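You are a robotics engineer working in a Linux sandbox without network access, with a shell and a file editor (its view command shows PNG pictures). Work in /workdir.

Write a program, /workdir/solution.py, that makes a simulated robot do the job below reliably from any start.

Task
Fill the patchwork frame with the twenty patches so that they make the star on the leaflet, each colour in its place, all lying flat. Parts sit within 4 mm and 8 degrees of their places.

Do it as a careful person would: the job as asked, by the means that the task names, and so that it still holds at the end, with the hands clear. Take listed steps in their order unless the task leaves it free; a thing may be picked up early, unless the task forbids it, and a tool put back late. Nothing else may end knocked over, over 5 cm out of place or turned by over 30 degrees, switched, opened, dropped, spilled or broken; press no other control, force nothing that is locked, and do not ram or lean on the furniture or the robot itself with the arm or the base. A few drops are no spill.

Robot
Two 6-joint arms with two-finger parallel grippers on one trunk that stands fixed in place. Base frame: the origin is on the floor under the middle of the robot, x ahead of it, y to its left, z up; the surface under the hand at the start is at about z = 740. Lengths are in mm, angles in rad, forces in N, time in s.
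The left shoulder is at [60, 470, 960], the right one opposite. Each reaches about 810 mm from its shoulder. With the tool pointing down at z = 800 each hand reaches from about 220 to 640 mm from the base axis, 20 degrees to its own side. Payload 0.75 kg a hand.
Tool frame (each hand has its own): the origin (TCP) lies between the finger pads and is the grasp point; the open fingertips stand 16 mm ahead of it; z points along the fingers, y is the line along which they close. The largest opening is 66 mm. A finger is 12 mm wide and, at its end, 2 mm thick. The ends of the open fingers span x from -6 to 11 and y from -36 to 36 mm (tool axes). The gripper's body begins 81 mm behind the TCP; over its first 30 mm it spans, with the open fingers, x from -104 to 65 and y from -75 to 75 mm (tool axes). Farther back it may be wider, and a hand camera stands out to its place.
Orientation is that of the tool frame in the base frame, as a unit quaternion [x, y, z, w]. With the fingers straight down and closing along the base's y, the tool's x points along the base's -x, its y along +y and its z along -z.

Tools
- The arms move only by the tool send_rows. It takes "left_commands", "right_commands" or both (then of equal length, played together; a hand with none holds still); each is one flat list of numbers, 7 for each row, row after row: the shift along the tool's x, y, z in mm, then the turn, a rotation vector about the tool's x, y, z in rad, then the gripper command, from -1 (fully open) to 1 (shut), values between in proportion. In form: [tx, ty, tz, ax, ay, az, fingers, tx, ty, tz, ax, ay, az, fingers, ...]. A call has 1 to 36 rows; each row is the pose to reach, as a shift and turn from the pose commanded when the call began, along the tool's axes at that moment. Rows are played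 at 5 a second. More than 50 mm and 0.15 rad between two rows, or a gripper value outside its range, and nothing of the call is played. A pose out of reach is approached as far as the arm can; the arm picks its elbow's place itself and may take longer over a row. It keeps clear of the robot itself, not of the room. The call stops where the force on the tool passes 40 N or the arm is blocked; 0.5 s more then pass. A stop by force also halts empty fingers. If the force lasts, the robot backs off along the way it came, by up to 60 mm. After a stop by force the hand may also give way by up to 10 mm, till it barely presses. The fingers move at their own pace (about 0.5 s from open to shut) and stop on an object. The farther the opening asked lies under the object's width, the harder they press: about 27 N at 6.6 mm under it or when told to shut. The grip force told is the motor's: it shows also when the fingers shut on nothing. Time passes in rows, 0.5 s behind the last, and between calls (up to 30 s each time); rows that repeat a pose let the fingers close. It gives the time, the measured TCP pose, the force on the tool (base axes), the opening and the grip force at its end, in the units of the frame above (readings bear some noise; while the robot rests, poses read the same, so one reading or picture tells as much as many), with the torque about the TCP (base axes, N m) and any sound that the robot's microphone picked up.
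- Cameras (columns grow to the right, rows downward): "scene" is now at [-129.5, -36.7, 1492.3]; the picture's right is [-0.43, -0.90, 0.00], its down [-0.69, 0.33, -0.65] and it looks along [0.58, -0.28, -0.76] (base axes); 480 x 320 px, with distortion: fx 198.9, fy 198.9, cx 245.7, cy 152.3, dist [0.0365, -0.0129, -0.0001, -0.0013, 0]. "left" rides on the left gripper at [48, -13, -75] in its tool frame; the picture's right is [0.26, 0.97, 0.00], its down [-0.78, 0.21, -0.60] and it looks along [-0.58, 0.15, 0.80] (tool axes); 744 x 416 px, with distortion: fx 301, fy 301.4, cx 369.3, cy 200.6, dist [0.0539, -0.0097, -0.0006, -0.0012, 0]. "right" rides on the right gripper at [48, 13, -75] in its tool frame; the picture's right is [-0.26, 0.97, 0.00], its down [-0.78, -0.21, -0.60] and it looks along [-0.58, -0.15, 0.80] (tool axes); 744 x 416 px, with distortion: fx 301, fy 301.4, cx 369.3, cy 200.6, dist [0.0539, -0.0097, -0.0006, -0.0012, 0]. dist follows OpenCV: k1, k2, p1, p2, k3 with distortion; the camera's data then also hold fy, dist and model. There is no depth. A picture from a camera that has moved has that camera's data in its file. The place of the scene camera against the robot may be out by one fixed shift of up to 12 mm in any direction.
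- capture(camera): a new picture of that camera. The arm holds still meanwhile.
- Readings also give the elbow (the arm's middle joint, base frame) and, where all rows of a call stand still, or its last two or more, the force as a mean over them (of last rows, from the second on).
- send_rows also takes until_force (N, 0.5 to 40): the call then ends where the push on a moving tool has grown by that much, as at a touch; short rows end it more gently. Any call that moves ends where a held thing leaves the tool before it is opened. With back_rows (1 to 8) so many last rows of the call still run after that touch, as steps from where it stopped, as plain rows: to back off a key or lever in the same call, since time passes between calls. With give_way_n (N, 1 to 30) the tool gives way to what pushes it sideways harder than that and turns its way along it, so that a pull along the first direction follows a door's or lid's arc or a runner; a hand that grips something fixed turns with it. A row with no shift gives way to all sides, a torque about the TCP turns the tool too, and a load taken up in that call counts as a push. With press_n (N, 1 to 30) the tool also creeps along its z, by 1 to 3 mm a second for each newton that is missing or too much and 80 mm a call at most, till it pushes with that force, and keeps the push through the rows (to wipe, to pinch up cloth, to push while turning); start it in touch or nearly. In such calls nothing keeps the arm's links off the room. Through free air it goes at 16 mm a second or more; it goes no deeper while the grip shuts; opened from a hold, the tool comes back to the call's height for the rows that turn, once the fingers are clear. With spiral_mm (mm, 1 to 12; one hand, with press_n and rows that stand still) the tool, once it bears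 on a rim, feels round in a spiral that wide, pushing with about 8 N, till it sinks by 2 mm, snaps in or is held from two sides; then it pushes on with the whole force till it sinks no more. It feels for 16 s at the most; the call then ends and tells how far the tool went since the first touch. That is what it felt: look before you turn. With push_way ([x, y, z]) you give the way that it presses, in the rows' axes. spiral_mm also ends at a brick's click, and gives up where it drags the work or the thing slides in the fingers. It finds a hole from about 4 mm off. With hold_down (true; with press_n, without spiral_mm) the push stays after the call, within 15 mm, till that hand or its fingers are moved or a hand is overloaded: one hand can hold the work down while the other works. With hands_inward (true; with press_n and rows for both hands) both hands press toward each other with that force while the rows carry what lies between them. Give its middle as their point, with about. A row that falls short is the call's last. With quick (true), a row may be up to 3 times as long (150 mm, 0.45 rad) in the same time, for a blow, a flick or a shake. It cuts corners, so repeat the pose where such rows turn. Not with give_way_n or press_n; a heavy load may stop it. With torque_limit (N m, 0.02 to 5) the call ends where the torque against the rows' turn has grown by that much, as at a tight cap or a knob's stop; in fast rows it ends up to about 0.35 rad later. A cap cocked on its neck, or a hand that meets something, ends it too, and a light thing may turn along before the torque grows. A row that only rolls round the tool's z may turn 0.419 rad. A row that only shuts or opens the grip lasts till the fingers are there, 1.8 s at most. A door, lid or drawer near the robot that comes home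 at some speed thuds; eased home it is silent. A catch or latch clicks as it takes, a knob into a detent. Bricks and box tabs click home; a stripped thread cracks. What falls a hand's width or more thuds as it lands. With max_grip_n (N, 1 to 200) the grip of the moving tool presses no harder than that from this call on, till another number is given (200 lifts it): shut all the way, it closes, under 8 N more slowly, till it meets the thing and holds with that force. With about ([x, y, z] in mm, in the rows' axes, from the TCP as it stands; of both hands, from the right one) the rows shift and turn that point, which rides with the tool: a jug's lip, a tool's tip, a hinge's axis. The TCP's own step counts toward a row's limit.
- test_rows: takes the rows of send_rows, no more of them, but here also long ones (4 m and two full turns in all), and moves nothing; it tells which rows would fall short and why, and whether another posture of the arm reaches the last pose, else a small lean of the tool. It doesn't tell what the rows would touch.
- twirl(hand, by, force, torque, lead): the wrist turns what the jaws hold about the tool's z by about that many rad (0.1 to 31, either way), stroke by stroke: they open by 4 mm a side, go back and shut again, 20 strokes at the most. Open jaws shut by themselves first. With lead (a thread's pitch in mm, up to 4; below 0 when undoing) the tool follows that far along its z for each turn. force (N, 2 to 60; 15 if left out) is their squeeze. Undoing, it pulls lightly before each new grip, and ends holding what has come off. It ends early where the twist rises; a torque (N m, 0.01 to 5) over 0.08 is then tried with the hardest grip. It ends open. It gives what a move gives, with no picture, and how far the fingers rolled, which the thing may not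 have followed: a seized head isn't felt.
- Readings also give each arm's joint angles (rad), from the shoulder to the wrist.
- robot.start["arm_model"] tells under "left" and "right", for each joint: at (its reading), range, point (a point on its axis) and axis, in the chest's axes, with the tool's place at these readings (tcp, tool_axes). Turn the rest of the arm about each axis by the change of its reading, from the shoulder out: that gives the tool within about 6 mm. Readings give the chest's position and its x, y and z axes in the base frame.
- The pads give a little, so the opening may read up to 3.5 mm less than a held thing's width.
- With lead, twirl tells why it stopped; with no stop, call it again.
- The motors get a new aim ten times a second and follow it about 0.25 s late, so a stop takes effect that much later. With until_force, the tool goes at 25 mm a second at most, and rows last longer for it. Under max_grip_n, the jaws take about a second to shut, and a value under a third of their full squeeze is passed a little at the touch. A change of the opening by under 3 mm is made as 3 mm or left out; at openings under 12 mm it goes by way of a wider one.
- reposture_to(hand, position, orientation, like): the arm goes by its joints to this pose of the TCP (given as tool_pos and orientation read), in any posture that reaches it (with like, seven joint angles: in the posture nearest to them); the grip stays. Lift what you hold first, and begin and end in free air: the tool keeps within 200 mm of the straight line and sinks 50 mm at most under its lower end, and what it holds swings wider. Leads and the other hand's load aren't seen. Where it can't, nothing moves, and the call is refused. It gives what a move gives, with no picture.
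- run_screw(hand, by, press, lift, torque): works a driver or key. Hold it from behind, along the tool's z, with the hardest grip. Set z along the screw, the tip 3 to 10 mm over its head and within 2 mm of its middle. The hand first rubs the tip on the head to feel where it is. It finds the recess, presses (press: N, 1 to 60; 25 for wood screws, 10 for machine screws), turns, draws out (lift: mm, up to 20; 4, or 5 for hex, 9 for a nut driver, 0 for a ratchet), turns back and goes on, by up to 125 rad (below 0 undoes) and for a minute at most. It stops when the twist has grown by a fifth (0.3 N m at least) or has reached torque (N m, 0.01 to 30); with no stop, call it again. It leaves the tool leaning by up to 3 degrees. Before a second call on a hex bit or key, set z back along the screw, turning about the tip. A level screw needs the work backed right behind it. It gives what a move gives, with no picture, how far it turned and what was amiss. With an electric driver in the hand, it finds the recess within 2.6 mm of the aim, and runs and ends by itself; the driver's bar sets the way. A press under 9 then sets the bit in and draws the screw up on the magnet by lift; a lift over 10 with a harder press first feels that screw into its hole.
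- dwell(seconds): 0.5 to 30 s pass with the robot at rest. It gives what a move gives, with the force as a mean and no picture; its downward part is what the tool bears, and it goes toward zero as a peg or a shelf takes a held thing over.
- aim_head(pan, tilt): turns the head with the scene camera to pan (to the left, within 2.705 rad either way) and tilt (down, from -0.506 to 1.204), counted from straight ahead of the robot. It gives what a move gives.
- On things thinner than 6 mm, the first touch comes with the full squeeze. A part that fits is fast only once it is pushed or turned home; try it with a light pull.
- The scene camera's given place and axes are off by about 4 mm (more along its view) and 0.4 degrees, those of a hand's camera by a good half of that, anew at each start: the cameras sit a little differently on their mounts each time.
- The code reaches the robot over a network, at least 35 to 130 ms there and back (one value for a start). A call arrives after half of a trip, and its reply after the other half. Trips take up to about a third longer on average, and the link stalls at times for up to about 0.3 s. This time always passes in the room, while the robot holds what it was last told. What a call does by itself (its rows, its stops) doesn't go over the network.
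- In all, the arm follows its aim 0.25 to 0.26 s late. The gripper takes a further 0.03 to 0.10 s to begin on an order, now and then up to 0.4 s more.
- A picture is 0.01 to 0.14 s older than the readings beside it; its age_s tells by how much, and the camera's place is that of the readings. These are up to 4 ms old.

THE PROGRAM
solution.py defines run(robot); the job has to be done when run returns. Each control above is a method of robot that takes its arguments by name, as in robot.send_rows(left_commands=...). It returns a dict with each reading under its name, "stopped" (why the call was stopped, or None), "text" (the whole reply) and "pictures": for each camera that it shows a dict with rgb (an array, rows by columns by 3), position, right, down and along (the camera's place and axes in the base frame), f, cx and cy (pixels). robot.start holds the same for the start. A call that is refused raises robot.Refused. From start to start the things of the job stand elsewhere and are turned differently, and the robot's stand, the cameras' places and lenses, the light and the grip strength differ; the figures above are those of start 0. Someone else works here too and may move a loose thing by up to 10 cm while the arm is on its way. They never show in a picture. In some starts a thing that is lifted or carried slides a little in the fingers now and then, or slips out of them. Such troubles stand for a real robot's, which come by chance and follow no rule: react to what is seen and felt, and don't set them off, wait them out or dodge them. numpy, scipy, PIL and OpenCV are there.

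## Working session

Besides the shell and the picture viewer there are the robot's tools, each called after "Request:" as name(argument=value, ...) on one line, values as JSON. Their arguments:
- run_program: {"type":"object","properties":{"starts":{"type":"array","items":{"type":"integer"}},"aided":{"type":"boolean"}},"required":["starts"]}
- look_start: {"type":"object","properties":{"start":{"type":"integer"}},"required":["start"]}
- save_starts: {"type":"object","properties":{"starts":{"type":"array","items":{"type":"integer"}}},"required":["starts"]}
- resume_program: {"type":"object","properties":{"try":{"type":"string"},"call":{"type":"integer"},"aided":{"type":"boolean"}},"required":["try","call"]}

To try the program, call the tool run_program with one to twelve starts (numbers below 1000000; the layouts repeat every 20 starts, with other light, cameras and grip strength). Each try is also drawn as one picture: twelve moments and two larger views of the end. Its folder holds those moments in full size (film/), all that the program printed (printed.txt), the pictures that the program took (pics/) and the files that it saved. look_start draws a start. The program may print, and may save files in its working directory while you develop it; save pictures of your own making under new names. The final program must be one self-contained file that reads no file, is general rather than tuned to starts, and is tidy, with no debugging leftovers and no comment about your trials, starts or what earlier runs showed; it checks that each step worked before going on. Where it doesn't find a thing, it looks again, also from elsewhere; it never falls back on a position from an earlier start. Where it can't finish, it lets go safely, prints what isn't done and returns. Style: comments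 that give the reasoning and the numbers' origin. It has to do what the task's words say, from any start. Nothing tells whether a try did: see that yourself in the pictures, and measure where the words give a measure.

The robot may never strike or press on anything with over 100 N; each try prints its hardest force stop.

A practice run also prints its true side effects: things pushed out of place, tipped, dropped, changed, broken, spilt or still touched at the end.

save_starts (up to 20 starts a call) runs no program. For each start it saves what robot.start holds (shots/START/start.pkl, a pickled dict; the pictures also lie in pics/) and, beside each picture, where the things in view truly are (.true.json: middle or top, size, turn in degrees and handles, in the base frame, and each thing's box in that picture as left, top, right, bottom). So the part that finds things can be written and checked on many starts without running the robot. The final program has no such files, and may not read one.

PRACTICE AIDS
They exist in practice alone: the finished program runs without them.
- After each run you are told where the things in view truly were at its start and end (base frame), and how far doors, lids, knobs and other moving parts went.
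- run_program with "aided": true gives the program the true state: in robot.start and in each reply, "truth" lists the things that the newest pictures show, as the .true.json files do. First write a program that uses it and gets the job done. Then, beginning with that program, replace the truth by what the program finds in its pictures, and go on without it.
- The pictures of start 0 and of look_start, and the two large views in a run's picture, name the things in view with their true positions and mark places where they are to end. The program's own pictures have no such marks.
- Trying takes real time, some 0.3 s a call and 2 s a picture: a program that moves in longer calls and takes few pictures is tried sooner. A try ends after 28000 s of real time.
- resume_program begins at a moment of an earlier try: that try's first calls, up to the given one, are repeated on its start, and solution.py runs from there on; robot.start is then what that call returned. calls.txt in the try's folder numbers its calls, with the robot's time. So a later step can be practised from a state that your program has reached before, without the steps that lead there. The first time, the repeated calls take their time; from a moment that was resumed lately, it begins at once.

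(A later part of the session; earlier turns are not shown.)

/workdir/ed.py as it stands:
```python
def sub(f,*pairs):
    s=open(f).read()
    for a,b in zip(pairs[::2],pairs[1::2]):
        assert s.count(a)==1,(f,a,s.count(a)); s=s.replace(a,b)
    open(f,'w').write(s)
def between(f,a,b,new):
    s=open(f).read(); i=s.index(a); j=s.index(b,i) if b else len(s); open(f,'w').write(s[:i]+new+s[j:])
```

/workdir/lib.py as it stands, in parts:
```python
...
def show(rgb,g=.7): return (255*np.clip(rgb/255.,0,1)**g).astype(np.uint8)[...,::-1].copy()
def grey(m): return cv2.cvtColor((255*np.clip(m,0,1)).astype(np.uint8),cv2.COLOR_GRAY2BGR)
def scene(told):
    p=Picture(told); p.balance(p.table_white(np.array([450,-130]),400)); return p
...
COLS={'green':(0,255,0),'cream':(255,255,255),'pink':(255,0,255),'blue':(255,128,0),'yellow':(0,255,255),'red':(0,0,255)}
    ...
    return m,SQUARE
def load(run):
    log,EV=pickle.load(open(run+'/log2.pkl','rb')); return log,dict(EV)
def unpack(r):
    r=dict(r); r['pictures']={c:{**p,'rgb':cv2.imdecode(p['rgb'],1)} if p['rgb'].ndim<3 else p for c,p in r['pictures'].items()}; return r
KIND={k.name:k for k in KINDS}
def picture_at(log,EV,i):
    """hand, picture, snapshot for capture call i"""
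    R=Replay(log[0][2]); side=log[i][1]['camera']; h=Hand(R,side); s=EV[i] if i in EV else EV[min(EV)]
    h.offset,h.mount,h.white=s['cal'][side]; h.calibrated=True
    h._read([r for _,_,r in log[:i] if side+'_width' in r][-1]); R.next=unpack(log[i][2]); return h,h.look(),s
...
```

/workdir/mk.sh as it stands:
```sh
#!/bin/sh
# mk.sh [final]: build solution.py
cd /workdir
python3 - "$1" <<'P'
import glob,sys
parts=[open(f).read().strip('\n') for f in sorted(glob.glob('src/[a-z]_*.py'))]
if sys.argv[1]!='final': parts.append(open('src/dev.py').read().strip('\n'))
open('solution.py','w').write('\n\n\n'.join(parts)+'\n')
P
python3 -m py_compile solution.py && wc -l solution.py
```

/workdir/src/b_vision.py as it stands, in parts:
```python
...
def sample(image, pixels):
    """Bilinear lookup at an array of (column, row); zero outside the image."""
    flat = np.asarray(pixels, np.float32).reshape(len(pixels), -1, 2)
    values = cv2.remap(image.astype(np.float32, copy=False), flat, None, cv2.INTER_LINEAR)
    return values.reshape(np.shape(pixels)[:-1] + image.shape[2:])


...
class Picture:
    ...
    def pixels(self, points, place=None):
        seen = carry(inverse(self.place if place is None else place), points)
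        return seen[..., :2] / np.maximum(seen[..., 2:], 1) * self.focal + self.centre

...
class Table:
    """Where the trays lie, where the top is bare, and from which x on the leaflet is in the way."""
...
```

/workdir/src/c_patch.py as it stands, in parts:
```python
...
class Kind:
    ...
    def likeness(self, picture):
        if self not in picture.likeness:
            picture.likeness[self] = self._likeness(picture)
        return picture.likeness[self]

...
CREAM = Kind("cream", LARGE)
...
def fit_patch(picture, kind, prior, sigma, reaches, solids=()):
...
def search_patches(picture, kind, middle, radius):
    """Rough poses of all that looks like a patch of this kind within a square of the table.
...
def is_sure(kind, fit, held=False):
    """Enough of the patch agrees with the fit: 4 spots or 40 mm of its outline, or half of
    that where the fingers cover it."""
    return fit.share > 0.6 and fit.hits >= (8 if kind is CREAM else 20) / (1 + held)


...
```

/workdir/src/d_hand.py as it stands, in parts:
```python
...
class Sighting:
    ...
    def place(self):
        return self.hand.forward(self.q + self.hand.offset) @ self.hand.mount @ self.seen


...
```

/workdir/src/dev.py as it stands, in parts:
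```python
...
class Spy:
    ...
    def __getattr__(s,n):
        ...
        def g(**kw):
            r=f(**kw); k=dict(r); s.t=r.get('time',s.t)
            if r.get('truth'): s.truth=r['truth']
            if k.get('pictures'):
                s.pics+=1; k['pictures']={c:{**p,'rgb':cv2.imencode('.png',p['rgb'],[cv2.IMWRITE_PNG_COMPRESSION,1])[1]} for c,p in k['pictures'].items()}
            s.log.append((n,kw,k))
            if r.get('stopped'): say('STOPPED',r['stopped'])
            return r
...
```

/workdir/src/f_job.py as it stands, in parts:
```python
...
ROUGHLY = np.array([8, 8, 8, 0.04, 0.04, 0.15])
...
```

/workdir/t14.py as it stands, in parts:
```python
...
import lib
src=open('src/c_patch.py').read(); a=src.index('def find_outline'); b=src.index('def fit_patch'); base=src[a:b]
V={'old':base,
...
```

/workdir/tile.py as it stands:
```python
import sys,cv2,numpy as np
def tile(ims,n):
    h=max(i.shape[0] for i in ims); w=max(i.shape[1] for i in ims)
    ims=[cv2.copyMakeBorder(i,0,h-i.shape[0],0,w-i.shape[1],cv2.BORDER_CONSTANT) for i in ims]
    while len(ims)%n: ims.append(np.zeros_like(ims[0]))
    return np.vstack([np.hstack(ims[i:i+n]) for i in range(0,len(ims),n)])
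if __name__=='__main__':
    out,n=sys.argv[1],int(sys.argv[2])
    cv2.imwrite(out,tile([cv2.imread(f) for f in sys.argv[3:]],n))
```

```bash
cd /workdir && df -h . | tail -1; du -sh runs/013_start0 runs/013_start0/pics runs; ls runs/013_start0/pics | wc -l; ls runs/013_start0/pics | sed -n '1,8p;$p'; head -5 runs/013_start0/calls.txt; tail -1 runs/013_start0/dev.txt; python3 - <<'P'
from lib import *
log,EV=load('runs/013_start0'); caps=[i for i,l in enumerate(log) if l[0]=='capture']; print(caps[:5],len(caps))
import glob
fs=sorted(glob.glob('runs/013_start0/pics/*.png')+glob.glob('runs/013_start0/pics/*.jpg')); r=unpack(log[caps[5]][2]); a=list(r['pictures'].values())[0]['rgb']
for f in fs[:14]:
    b=cv2.imread(f)[...,::-1]
    if b.shape==a.shape: print(f,np.abs(a.astype(int)-b).mean())
P
```

```text
/dev/vda        252G  3.5G   78G   5% /
338M	runs/013_start0
1.7G	runs
758
000_left.json
000_left.png
000_right.json
000_right.png
000_scene.json
000_scene.png
004_scene.json
004_scene.png
997_right.png
1 4.4 s send_rows
2 7.9 s send_rows
3 7.9 s capture
4 12.2 s send_rows
5 12.2 s capture
1495  2922 END pics 376 real 1428 cpu 151
[3, 5, 7, 9, 11] 376
runs/013_start0/pics/000_left.png 52.53365600013785
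runs/013_start0/pics/000_right.png 42.0567617866005
runs/013_start0/pics/006_right.png 47.23365556934105
runs/013_start0/pics/009_right.png 37.410434113937136
runs/013_start0/pics/011_right.png 43.22833522883926
runs/013_start0/pics/014_right.png 45.314142412806724
runs/013_start0/pics/016_right.png 0.0
runs/013_start0/pics/019_right.png 35.63296650985663
runs/013_start0/pics/022_right.png 38.63541882065068
runs/013_start0/pics/025_right.png 40.32627795871243
runs/013_start0/pics/029_left.png 60.86773676592225
runs/013_start0/pics/031_left.png 60.10930607251172
```

```bash
cd /workdir && python3 - <<'P'
from ed import *
sub('src/dev.py',"{**p,'rgb':cv2.imencode('.png',p['rgb'],[cv2.IMWRITE_PNG_COMPRESSION,1])[1]}","{**p,'rgb':s.pics}")
sub('src/c_patch.py','return fit.share > 0.6 and fit.hits >= (8 if kind is CREAM else 20) / (1 + held)','''share, hits = (0.7, 8) if kind is CREAM else (0.6, 20)
    return fit.share > share and fit.hits >= hits / (1 + held)''')
between('lib.py','def load(run)','KIND=','''FILES=[]
def load(run):
    FILES[:]=sorted((f for f in glob.glob(run+'/pics/*.png') if not os.path.basename(f).startswith('000')),key=lambda f:int(os.path.basename(f).split('_')[0]))
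    log,EV=pickle.load(open(run+'/log2.pkl','rb')); return log,dict(EV)
def unpack(r):
    def rgb(x): return cv2.imread(FILES[x-1])[...,::-1].copy() if isinstance(x,int) else cv2.imdecode(x,1) if x.ndim<3 else x
    r=dict(r); r['pictures']={c:{**p,'rgb':rgb(p['rgb'])} for c,p in r['pictures'].items()}; return r
''')
P
cat > sm.sh <<'E'
#!/bin/sh
# summary of runs
for d in "$@"; do echo "## $d moves $(grep -c MOVE $d/dev.txt) nudges $(grep -c nudge $d/dev.txt) $(tail -1 $d/dev.txt)"; grep -E '!!|hunt|inspect|STOP|survey|PULL|FRAME|frame at|Error' $d/dev.txt | cut -c1-${W:-150} | head -${N:-12}; done
E
chmod +x sm.sh; ./mk.sh
```

```text
1918 solution.py
```

Request:
run_program(starts=[2,5,6,1,3,4], aided=true)

```text
start 2: the program ran to its end; ended at 1498 s after 834 calls; force stops 0; side effects: none; picture: runs/014_start2/film.png
truly, at the start (base frame, mm): patchwork frame middle [407.0, -151.0, 748.0], turned -90.0 degrees; square patch middle [442.0, -319.0, 755.0], turned -178.0 degrees; large triangle patch middle [508.0, -453.0, 755.0], turned -91.0 degrees; small triangle patch middle [296.0, -397.0, 755.0], turned -83.0 degrees; small triangle patch middle [295.0, 208.0, 755.0], turned 179.0 degrees; square patch middle [280.0, -294.0, 755.0], turned -92.0 degrees; square patch middle [444.0, 194.0, 755.0], turned 84.0 degrees; large triangle patch middle [508.0, -337.0, 755.0], turned -96.0 degrees; small triangle patch middle [287.0, 137.0, 755.0], turned 84.0 degrees; small triangle patch middle [370.0, -469.0, 755.0], turned -3.0 degrees; square patch middle [354.0, 51.0, 755.0], turned 168.0 degrees; square patch middle [371.0, 202.0, 755.0], turned -94.0 degrees; large triangle patch middle [510.0, 36.0, 755.0], turned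 69.0 degrees; small triangle patch middle [366.0, -321.0, 755.0], turned -174.0 degrees; small triangle patch middle [435.0, -431.0, 755.0], turned 136.0 degrees; square patch middle [294.0, -471.0, 755.0], turned -87.0 degrees
truly, at the end (base frame, mm): patchwork frame middle [409.0, -151.0, 748.0], turned -91.0 degrees; square patch middle [470.0, -91.0, 759.0], turned 179.0 degrees; large triangle patch middle [410.0, -90.0, 759.0], turned -1.0 degrees; small triangle patch middle [429.0, -210.0, 759.0], turned 180.0 degrees; small triangle patch middle [386.0, -211.0, 759.0], turned -91.0 degrees; square patch middle [389.0, -129.0, 759.0], turned -2.0 degrees; square patch middle [469.0, -212.0, 759.0], turned -91.0 degrees; large triangle patch middle [470.0, -151.0, 759.0], turned -91.0 degrees; small triangle patch middle [351.0, -172.0, 759.0], turned 89.0 degrees; small triangle patch middle [431.0, -91.0, 759.0], turned 89.0 degrees; square patch middle [389.0, -170.0, 759.0], turned -91.0 degrees; square patch middle [349.0, -89.0, 759.0], turned -1.0 degrees; large triangle patch middle [409.0, -212.0, 759.0], turned 179.0 degrees; small triangle patch middle [467.0, -129.0, 759.0], turned -92.0 degrees; small triangle patch middle [469.0, -173.0, 759.0], turned -2.0 degrees; square patch middle [431.0, -171.0, 759.0], turned -92.0 degrees
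The star is complete.

start 5: the program ran to its end; ended at 757 s after 354 calls; force stops 0; side effects: none; picture: runs/014_start5/film.png
truly, at the start (base frame, mm): patchwork frame middle [419.0, -53.0, 748.0], turned -89.0 degrees; square patch middle [492.0, -219.0, 755.0], turned -178.0 degrees; large triangle patch middle [558.0, -353.0, 755.0], turned -91.0 degrees; small triangle patch middle [394.0, -289.0, 755.0], turned 175.0 degrees; small triangle patch middle [319.0, 298.0, 755.0], turned -177.0 degrees; square patch middle [344.0, -219.0, 755.0], turned 178.0 degrees; square patch middle [469.0, 294.0, 755.0], turned 87.0 degrees; large triangle patch middle [577.0, -248.0, 755.0], turned 132.0 degrees; small triangle patch middle [457.0, 223.0, 755.0], turned 53.0 degrees; small triangle patch middle [420.0, -369.0, 755.0], turned -3.0 degrees; square patch middle [324.0, 207.0, 755.0], turned 22.0 degrees; square patch middle [395.0, 297.0, 755.0], turned -90.0 degrees; large triangle patch middle [529.0, 157.0, 755.0], turned -96.0 degrees; small triangle patch middle [416.0, -221.0, 755.0], turned -174.0 degrees; small triangle patch middle [494.0, -369.0, 755.0], turned 5.0 degrees; square patch middle [344.0, -371.0, 755.0], turned -87.0 degrees
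truly, at the end (base frame, mm): patchwork frame middle [419.0, -52.0, 748.0], turned -89.0 degrees; square patch middle [359.0, -112.0, 759.0], turned 1.0 degrees; large triangle patch middle [558.0, -353.0, 755.0], turned -91.0 degrees; small triangle patch middle [394.0, -289.0, 755.0], turned 175.0 degrees; small triangle patch middle [319.0, 298.0, 755.0], turned -177.0 degrees; square patch middle [344.0, -219.0, 755.0], turned 178.0 degrees; square patch middle [478.0, 10.0, 759.0], turned -179.0 degrees; large triangle patch middle [357.0, -52.0, 759.0], turned 91.0 degrees; small triangle patch middle [457.0, 223.0, 755.0], turned 53.0 degrees; small triangle patch middle [420.0, -369.0, 755.0], turned -3.0 degrees; square patch middle [324.0, 207.0, 755.0], turned 22.0 degrees; square patch middle [480.0, -111.0, 759.0], turned 1.0 degrees; large triangle patch middle [479.0, -51.0, 759.0], turned -89.0 degrees; small triangle patch middle [416.0, -221.0, 755.0], turned -174.0 degrees; small triangle patch middle [494.0, -369.0, 755.0], turned 5.0 degrees; square patch middle [344.0, -371.0, 755.0], turned -87.0 degrees
Not done: a cream patch is nowhere to be seen. Patches not in place: 1 cream, 4 pink, 4 blue, 2 yellow, 2 red.

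start 6: the program ran to its end; ended at 1311 s after 636 calls; force stops 0; side effects: none; picture: runs/014_start6/film.png
truly, at the start (base frame, mm): patchwork frame middle [483.0, -136.0, 748.0], turned -90.0 degrees; square patch middle [507.0, -335.0, 755.0], turned 178.0 degrees; large triangle patch middle [557.0, -495.0, 755.0], turned -108.0 degrees; small triangle patch middle [356.0, -402.0, 755.0], turned -88.0 degrees; small triangle patch middle [337.0, 194.0, 755.0], turned -179.0 degrees; square patch middle [359.0, -324.0, 755.0], turned 174.0 degrees; square patch middle [487.0, 185.0, 755.0], turned 86.0 degrees; large triangle patch middle [571.0, -357.0, 755.0], turned -100.0 degrees; small triangle patch middle [331.0, 122.0, 755.0], turned 86.0 degrees; small triangle patch middle [424.0, -479.0, 755.0], turned -7.0 degrees; square patch middle [401.0, 39.0, 755.0], turned 170.0 degrees; square patch middle [413.0, 190.0, 755.0], turned -92.0 degrees; large triangle patch middle [542.0, 46.0, 755.0], turned -98.0 degrees; small triangle patch middle [420.0, -334.0, 755.0], turned -63.0 degrees; small triangle patch middle [498.0, -484.0, 755.0], turned 1.0 degrees; square patch middle [348.0, -475.0, 755.0], turned -91.0 degrees
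truly, at the end (base frame, mm): patchwork frame middle [484.0, -136.0, 748.0], turned -90.0 degrees; square patch middle [424.0, -75.0, 759.0], turned -90.0 degrees; large triangle patch middle [483.0, -197.0, 759.0], turned 180.0 degrees; small triangle patch middle [504.0, -196.0, 759.0], turned 180.0 degrees; small triangle patch middle [505.0, -76.0, 759.0], turned 90.0 degrees; square patch middle [463.0, -114.0, 759.0], turned -91.0 degrees; square patch middle [544.0, -196.0, 759.0], turned 0.0 degrees; large triangle patch middle [423.0, -135.0, 759.0], turned 90.0 degrees; small triangle patch middle [544.0, -113.0, 759.0], turned -90.0 degrees; small triangle patch middle [461.0, -195.0, 759.0], turned -91.0 degrees; square patch middle [464.0, -155.0, 759.0], turned -91.0 degrees; square patch middle [423.0, -195.0, 759.0], turned 90.0 degrees; large triangle patch middle [545.0, -134.0, 759.0], turned -90.0 degrees; small triangle patch middle [423.0, -156.0, 759.0], turned 89.0 degrees; small triangle patch middle [424.0, -114.0, 759.0], turned 180.0 degrees; square patch middle [503.0, -156.0, 759.0], turned 179.0 degrees
The star is complete.

start 1: the program ran to its end; ended at 680 s after 315 calls; force stops 0; side effects: none; picture: runs/014_start1/film.png
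truly, at the start (base frame, mm): patchwork frame middle [337.0, -74.0, 748.0], turned 92.0 degrees; square patch middle [442.0, -269.0, 755.0], turned -178.0 degrees; large triangle patch middle [508.0, -403.0, 755.0], turned -91.0 degrees; small triangle patch middle [296.0, -347.0, 755.0], turned -83.0 degrees; small triangle patch middle [292.0, 239.0, 755.0], turned -174.0 degrees; square patch middle [294.0, -269.0, 755.0], turned 178.0 degrees; square patch middle [442.0, 241.0, 755.0], turned 90.0 degrees; large triangle patch middle [508.0, -287.0, 755.0], turned -96.0 degrees; small triangle patch middle [292.0, 167.0, 755.0], turned 91.0 degrees; small triangle patch middle [370.0, -419.0, 755.0], turned -3.0 degrees; square patch middle [373.0, 118.0, 755.0], turned 10.0 degrees; square patch middle [368.0, 241.0, 755.0], turned -87.0 degrees; large triangle patch middle [508.0, 107.0, 755.0], turned -94.0 degrees; small triangle patch middle [366.0, -271.0, 755.0], turned -174.0 degrees; small triangle patch middle [438.0, -379.0, 755.0], turned 139.0 degrees; square patch middle [294.0, -421.0, 755.0], turned -87.0 degrees
truly, at the end (base frame, mm): patchwork frame middle [337.0, -73.0, 748.0], turned 92.0 degrees; square patch middle [400.0, -130.0, 759.0], turned 92.0 degrees; large triangle patch middle [508.0, -403.0, 755.0], turned -91.0 degrees; small triangle patch middle [296.0, -347.0, 755.0], turned -83.0 degrees; small triangle patch middle [292.0, 239.0, 755.0], turned -174.0 degrees; square patch middle [294.0, -269.0, 755.0], turned 178.0 degrees; square patch middle [396.0, -10.0, 759.0], turned -178.0 degrees; large triangle patch middle [508.0, -287.0, 755.0], turned -96.0 degrees; small triangle patch middle [292.0, 167.0, 755.0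], turned 91.0 degrees; small triangle patch middle [370.0, -419.0, 755.0], turned -3.0 degrees; square patch middle [373.0, 118.0, 755.0], turned 10.0 degrees; square patch middle [280.0, -134.0, 759.0], turned 92.0 degrees; large triangle patch middle [277.0, -75.0, 759.0], turned 92.0 degrees; small triangle patch middle [366.0, -271.0, 755.0], turned -174.0 degrees; small triangle patch middle [438.0, -379.0, 755.0], turned 139.0 degrees; square patch middle [294.0, -421.0, 755.0], turned -87.0 degrees
Not done: a cream patch is nowhere to be seen. Patches not in place: 2 cream, 4 pink, 4 blue, 2 yellow, 2 red.

start 3: the program ran to its end; ended at 1269 s after 610 calls; force stops 0; side effects: none; picture: runs/014_start3/film.png
truly, at the start (base frame, mm): patchwork frame middle [501.0, -35.0, 748.0], turned -76.0 degrees; square patch middle [492.0, -219.0, 755.0], turned -178.0 degrees; large triangle patch middle [558.0, -353.0, 755.0], turned -91.0 degrees; small triangle patch middle [346.0, -297.0, 755.0], turned -83.0 degrees; small triangle patch middle [351.0, 307.0, 755.0], turned -176.0 degrees; square patch middle [325.0, -227.0, 755.0], turned 84.0 degrees; square patch middle [501.0, 304.0, 755.0], turned 88.0 degrees; large triangle patch middle [558.0, -237.0, 755.0], turned -96.0 degrees; small triangle patch middle [349.0, 235.0, 755.0], turned 89.0 degrees; small triangle patch middle [420.0, -369.0, 755.0], turned -3.0 degrees; square patch middle [422.0, 154.0, 755.0], turned 172.0 degrees; square patch middle [427.0, 306.0, 755.0], turned -89.0 degrees; large triangle patch middle [572.0, 140.0, 755.0], turned 66.0 degrees; small triangle patch middle [416.0, -221.0, 755.0], turned -174.0 degrees; small triangle patch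 middle [494.0, -369.0, 755.0], turned 5.0 degrees; square patch middle [344.0, -371.0, 755.0], turned -87.0 degrees
truly, at the end (base frame, mm): patchwork frame middle [500.0, -34.0, 748.0], turned -76.0 degrees; square patch middle [456.0, -108.0, 759.0], turned 14.0 degrees; large triangle patch middle [441.0, -49.0, 759.0], turned 104.0 degrees; small triangle patch middle [535.0, -87.0, 759.0], turned -167.0 degrees; small triangle patch middle [507.0, 30.0, 759.0], turned 103.0 degrees; square patch middle [476.0, -19.0, 759.0], turned -166.0 degrees; square patch middle [545.0, 39.0, 759.0], turned -76.0 degrees; large triangle patch middle [514.0, -94.0, 759.0], turned -166.0 degrees; small triangle patch middle [465.0, 19.0, 759.0], turned 13.0 degrees; small triangle patch middle [493.0, -98.0, 759.0], turned -76.0 degrees; square patch middle [515.0, -9.0, 759.0], turned -76.0 degrees; square patch middle [573.0, -79.0, 759.0], turned 14.0 degrees; large triangle patch middle [485.0, 25.0, 759.0], turned 14.0 degrees; small triangle patch middle [447.0, -69.0, 759.0], turned 104.0 degrees; small triangle patch middle [437.0, -28.0, 759.0], turned -165.0 degrees; square patch middle [524.0, -49.0, 759.0], turned 104.0 degrees
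The star is complete.

start 4: the program ran to its end; ended at 1257 s after 625 calls; force stops 0; side effects: none; picture: runs/014_start4/film.png
truly, at the start (base frame, mm): patchwork frame middle [495.0, -140.0, 748.0], turned -88.0 degrees; square patch middle [496.0, -349.0, 755.0], turned -125.0 degrees; large triangle patch middle [568.0, -448.0, 755.0], turned -88.0 degrees; small triangle patch middle [355.0, -401.0, 755.0], turned -81.0 degrees; small triangle patch middle [328.0, 184.0, 755.0], turned -176.0 degrees; square patch middle [349.0, -323.0, 755.0], turned -179.0 degrees; square patch middle [478.0, 184.0, 755.0], turned 89.0 degrees; large triangle patch middle [564.0, -332.0, 755.0], turned -94.0 degrees; small triangle patch middle [394.0, 97.0, 755.0], turned 30.0 degrees; small triangle patch middle [432.0, -470.0, 755.0], turned -1.0 degrees; square patch middle [401.0, 33.0, 755.0], turned 173.0 degrees; square patch middle [404.0, 185.0, 755.0], turned -89.0 degrees; large triangle patch middle [541.0, 49.0, 755.0], turned -95.0 degrees; small triangle patch middle [421.0, -323.0, 755.0], turned -172.0 degrees; small triangle patch middle [619.0, -481.0, 751.0], turned 137.0 degrees; square patch middle [355.0, -475.0, 755.0], turned -85.0 degrees
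truly, at the end (base frame, mm): patchwork frame middle [494.0, -140.0, 748.0], turned -88.0 degrees; square patch middle [431.0, -82.0, 759.0], turned -88.0 degrees; large triangle patch middle [496.0, -201.0, 759.0], turned -178.0 degrees; small triangle patch middle [517.0, -200.0, 759.0], turned -178.0 degrees; small triangle patch middle [512.0, -80.0, 759.0], turned 93.0 degrees; square patch middle [471.0, -121.0, 759.0], turned -88.0 degrees; square patch middle [556.0, -198.0, 759.0], turned -88.0 degrees; large triangle patch middle [433.0, -145.0, 759.0], turned 92.0 degrees; small triangle patch middle [552.0, -117.0, 759.0], turned -88.0 degrees; small triangle patch middle [432.0, -122.0, 759.0], turned -177.0 degrees; square patch middle [513.0, -120.0, 759.0], turned 92.0 degrees; square patch middle [436.0, -203.0, 759.0], turned 92.0 degrees; large triangle patch middle [555.0, -139.0, 759.0], turned -88.0 degrees; small triangle patch middle [469.0, -81.0, 759.0], turned 2.0 degrees; small triangle patch middle [474.0, -203.0, 759.0], turned -88.0 degrees; square patch middle [515.0, -161.0, 759.0], turned -177.0 degrees
The star is complete.
```

```bash
cd /workdir; W=190 ./sm.sh runs/014_*
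```

```text
## runs/014_start1 moves 6 nudges 45  315   680 END pics 110 real 365 cpu 63
  80   206 survey [335.5 -76.9 748.    1.6] [4, 2, 4, 4, 2, 2] [  9.7   9.2  -9.9 -56.5  36.3  -0.7] [-12.3  -0.8   1.    3.1 -20.2 -52.7]
 313   670 hunt False
 313   670 !! next_move Impossible('a cream patch is nowhere to be seen')
## runs/014_start2 moves 42 nudges 251  834  1498 END pics 198 real 790 cpu 95
  76   175 survey [ 404.2 -154.   748.    -0.6] [4, 4, 4, 4, 2, 2] [ 10.7   4.5  -2.1 -47.1  26.6  18.6] [  5.5  -1.2   7.3 -33.   -3.8 -17.1]
 566  1069 inspect False 1.0/0 0.9/0 2.4/1 3.9/1 1.7/0 0.9/0 1.2/0 1.0/0 1.4/0 0.4/0 1.4/0 1.8/0 1.8/0 1.4/1 1.3/0 1.3/1 1.9/0 0.8/0 1.6/0 0.8/0
 586  1096 inspect False 0.9/0 0.7/0 1.4/1 0.3/0 1.6/0 0.5/0 1.1/0 0.8/0 1.2/0 0.9/0 0.7/0 1.2/0 1.9/0 0.7/1 1.6/0 1.1/0 1.0/1 0.7/0 3.5/2 2.0/1
 616  1146 inspect False 1.0/0 1.0/0 1.3/1 2.7/0 2.0/1 0.4/0 1.2/0 1.3/1 1.3/0 1.7/1 1.3/0 1.1/0 4.3/1 0.4/1 3.5/0 0.9/0 1.8/0 0.5/0 1.7/0 2.3/0
 702  1285 inspect False 0.9/0 1.9/0 0.9/0 3.1/1 1.9/0 0.4/0 0.9/0 0.7/1 1.1/0 1.7/1 1.4/0 1.2/0 2.4/1 0.5/1 1.2/0 0.9/0 1.8/0 0.8/0 1.7/0 0.6/1
 718  1307 inspect False 0.9/0 2.0/0 0.9/0 0.9/1 1.5/0 0.5/0 1.0/0 0.8/0 1.1/0 1.1/1 1.3/0 1.2/0 2.0/0 0.4/1 2.4/1 1.0/0 1.2/0 0.5/0 3.3/2 1.2/1
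 735  1339 inspect False 1.0/0 2.7/1 0.8/0 2.1/0 1.6/0 0.5/0 0.6/0 1.3/0 1.1/0 1.7/1 1.4/0 0.9/0 3.7/1 0.3/1 2.5/0 0.7/0 1.7/1 0.5/1 1.4/1 1.3/0
 833  1493 inspect True 0.9/0 0.7/0 1.2/1 2.7/1 1.2/1 0.4/0 1.2/0 0.8/1 1.0/0 1.9/1 1.4/0 1.1/0 2.5/0 0.4/1 1.4/0 1.1/0 1.7/0 0.7/0 1.3/0 2.2/0
## runs/014_start3 moves 25 nudges 160  610  1269 END pics 147 real 649 cpu 74
  79   191 survey [504.7 -29.3 748.   14.2] [4, 3, 4, 4, 2, 2] [ -1.8  -3.8   1.9  37.6 -37.7   0.8] [-5.9  3.6 -3.9 49.4  8.2 13.3]
 207   452 hunt True
 207   452 !! confirm Setback('a cream patch is not where it was')
 276   598 hunt True
 414   863 !! watch_held Setback('the patch has slipped in the fingers')
 586  1214 inspect False 1.2/0 1.5/0 2.0/0 3.6/0 1.8/0 0.8/0 1.5/0 1.9/0 1.6/1 1.3/0 0.7/0 0.9/0 0.7/0 1.6/0 0.9/1 0.4/0 0.8/0 2.3/1 2.4/1 0.1/0
 609  1263 inspect True 1.1/0 1.8/0 1.7/0 0.9/1 1.8/0 0.9/0 1.7/1 2.2/0 1.4/1 1.6/0 0.9/0 1.2/0 0.9/0 2.7/1 1.1/0 0.8/0 1.1/0 0.6/1 1.4/1 0.1/0
## runs/014_start4 moves 29 nudges 166  625  1257 END pics 145 real 663 cpu 71
  78   189 survey [ 493.4 -144.7  748.     2.1] [4, 4, 4, 4, 2, 2] [  6.   -2.8  11.2 -39.4  -5.4   2.5] [ 13.   -6.8   9.1 -50.2 -16.9 -31. ]
 103   240 hunt True
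 103   240 !! confirm Setback('a green patch is not where it was')
 624  1252 inspect True 1.6/0 1.2/0 0.5/0 1.6/0 0.3/0 1.6/0 0.5/1 1.7/0 1.5/1 1.7/0 0.8/0 2.1/0 1.7/0 2.4/1 0.9/0 0.9/1 0.7/0 1.8/0 2.5/0 1.3/1
## runs/014_start5 moves 8 nudges 55  354   757 END pics 117 real 400 cpu 65
  81   206 survey [428.3 -54.9 748.    0.2] [4, 3, 4, 4, 2, 2] [-32.6  -6.4   2.6  62.5 -15.6   8.1] [  8.7   0.9  -7.1 -43.1 -52.9  -1.7]
 353   751 hunt False
 353   751 !! next_move Impossible('a cream patch is nowhere to be seen')
## runs/014_start6 moves 29 nudges 179  636  1311 END pics 145 real 688 cpu 74
  79   214 survey [ 486.1 -138.7  748.    -1. ] [4, 4, 4, 4, 2, 2] [ -7.5   1.1   4.2   1.  -16.2  11.6] [-21.5  -4.    4.   41.4 -49.6  39.9]
 256   567 hunt True
 256   567 !! confirm Setback('a cream patch is not where it was')
 635  1307 inspect True 1.5/0 2.2/0 2.5/0 2.3/0 2.2/0 1.0/0 0.9/0 1.9/0 2.6/0 2.1/0 0.9/0 1.1/0 1.3/0 1.8/1 0.9/0 0.4/0 0.6/0 1.2/1 0.8/1 1.5/0
```

```bash
cd /workdir && export OMP_NUM_THREADS=1; python3 - <<'P'
from lib import *
ims=[]
for run in ('runs/014_start5','runs/014_start1'):
    log,EV=load(run); s=EV[min(EV)]; T=Table.__new__(Table); T.__dict__.update(s['table'])
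    i=[i for i,l in enumerate(log) if l[0]=='capture' and l[1]['camera']=='scene'][-1]
    p=scene(unpack(log[i][2])['pictures']['scene']); S=2.2
    im=cv2.resize(show(p.colour*230),None,fx=S,fy=S,interpolation=cv2.INTER_CUBIC)
    pts=np.c_[T.fence,T.grid[0,:,1],np.full(len(T.fence),740)]
    for u in p.pixels(pts): cv2.circle(im,tuple((u*S).astype(int)),1,(0,0,255),-1)
    for n,pl in s['patches']: cv2.circle(im,tuple((p.pixels(pl[:3,3]+[0,0,12])*S).astype(int)),2,COLS[n],-1)
    ims.append(im[100:516,150:894]); print([xyz[:2,3] for n,xyz in s['patches'] if n=='cream'],T.fence[::20])
cv2.imwrite('v/a.png',tile(ims,2))
P
```

```text
[array([543.09, 153.6 ]), array([548.81, 269.15]), array([ 581.55, -253.34])] [780. 780. 780. 780. 780. 705. 705. 705. 705. 705. 705. 705. 705. 780. 780. 780.]
[array([511.07, 102.5 ]), array([512.07, 218.67])] [780.  780.  780.  780.  594.3 612.3 630.3 648.3 666.3 684.3 702.3 720.3 780.  780.  780.  780. ]
```

View /workdir/v/a.png

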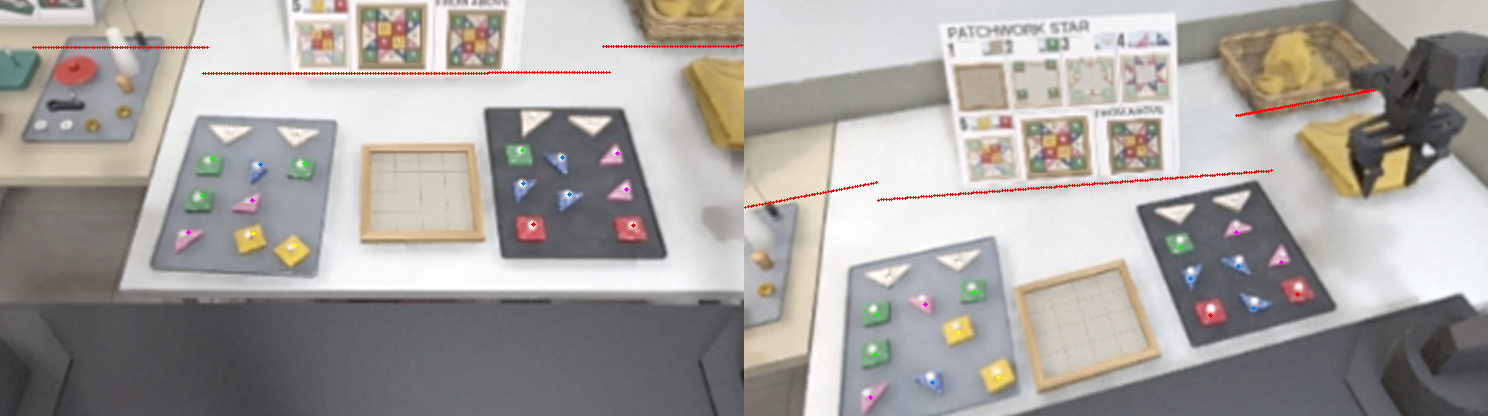

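```bash
cd /workdir && cat > t16.py <<'P'
from lib import *
# why is a patch not detected: run x y kind
ims=[]
a=sys.argv[1:]
for run,x,y,kn,i0 in zip(a[::5],a[1::5],a[2::5],a[3::5],a[4::5]):
    log,EV=load(run); kind=KIND[kn]; P=np.array([float(x),float(y),755]); c=[]
    for i,l in enumerate(log):
        if l[0]!='capture' or l[1]['camera']=='scene' or i<int(i0): continue
        t=list(l[2]['pictures'].values())[0]
        if np.linalg.norm(np.array(t['position'])-P)>330: continue
        h,p,s=picture_at(log,EV,i); u=p.pixels(P+np.array([[20,0,0],[-20,0,0],[0,20,0],[0,-20,0]]))
        if (sample(p.clear,u[None])>.99).all(): c.append((i,p))
        if len(c)==3: break
    for i,p in c:
        pl=search_patches(p,kind,P[:2],25); fs=[fit_patch(p,kind,q,ROUGHLY,(8,5,3)) for q in pl]
        u=p.pixels(P); S=3; o=u-np.array([124,104])/S*1; M=np.array([[S,0,-o[0]*S],[0,S,-o[1]*S]])
        print(i,'dist %.0f'%np.linalg.norm(p.place[:3,3]-P),len(pl),['%.2f/%d'%(f.share,f.hits) for f in fs],'white',p.rgb[0,0]/p.colour[0,0])
        w=lambda im:cv2.warpAffine(im,M,(248,208),flags=cv2.INTER_LINEAR)
        ims.append(np.hstack([w(show(p.rgb,1)),w(grey(kind.likeness(p))),w(grey(p.redness*2+.3))]))
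cv2.imwrite('v/a.png',np.vstack([np.hstack((ims+[0*ims[0]])[k:k+2]) for k in range(0,len(ims),2)]))
P
export OMP_NUM_THREADS=1; python3 t16.py runs/014_start5 571 -356 cream 0 runs/014_start1 511 -405 cream 0
```

```text
55 dist 218 0 [] white [169.19 167.   156.19]
61 dist 228 1 ['1.00/40'] white [169.19 167.   156.19]
290 dist 255 0 [] white [169.19 167.   156.19]
56 dist 268 0 [] white [175.68 169.47 152.09]
102 dist 213 0 [] white [175.68 169.47 152.09]
109 dist 211 0 [] white [175.68 169.47 152.09]
```

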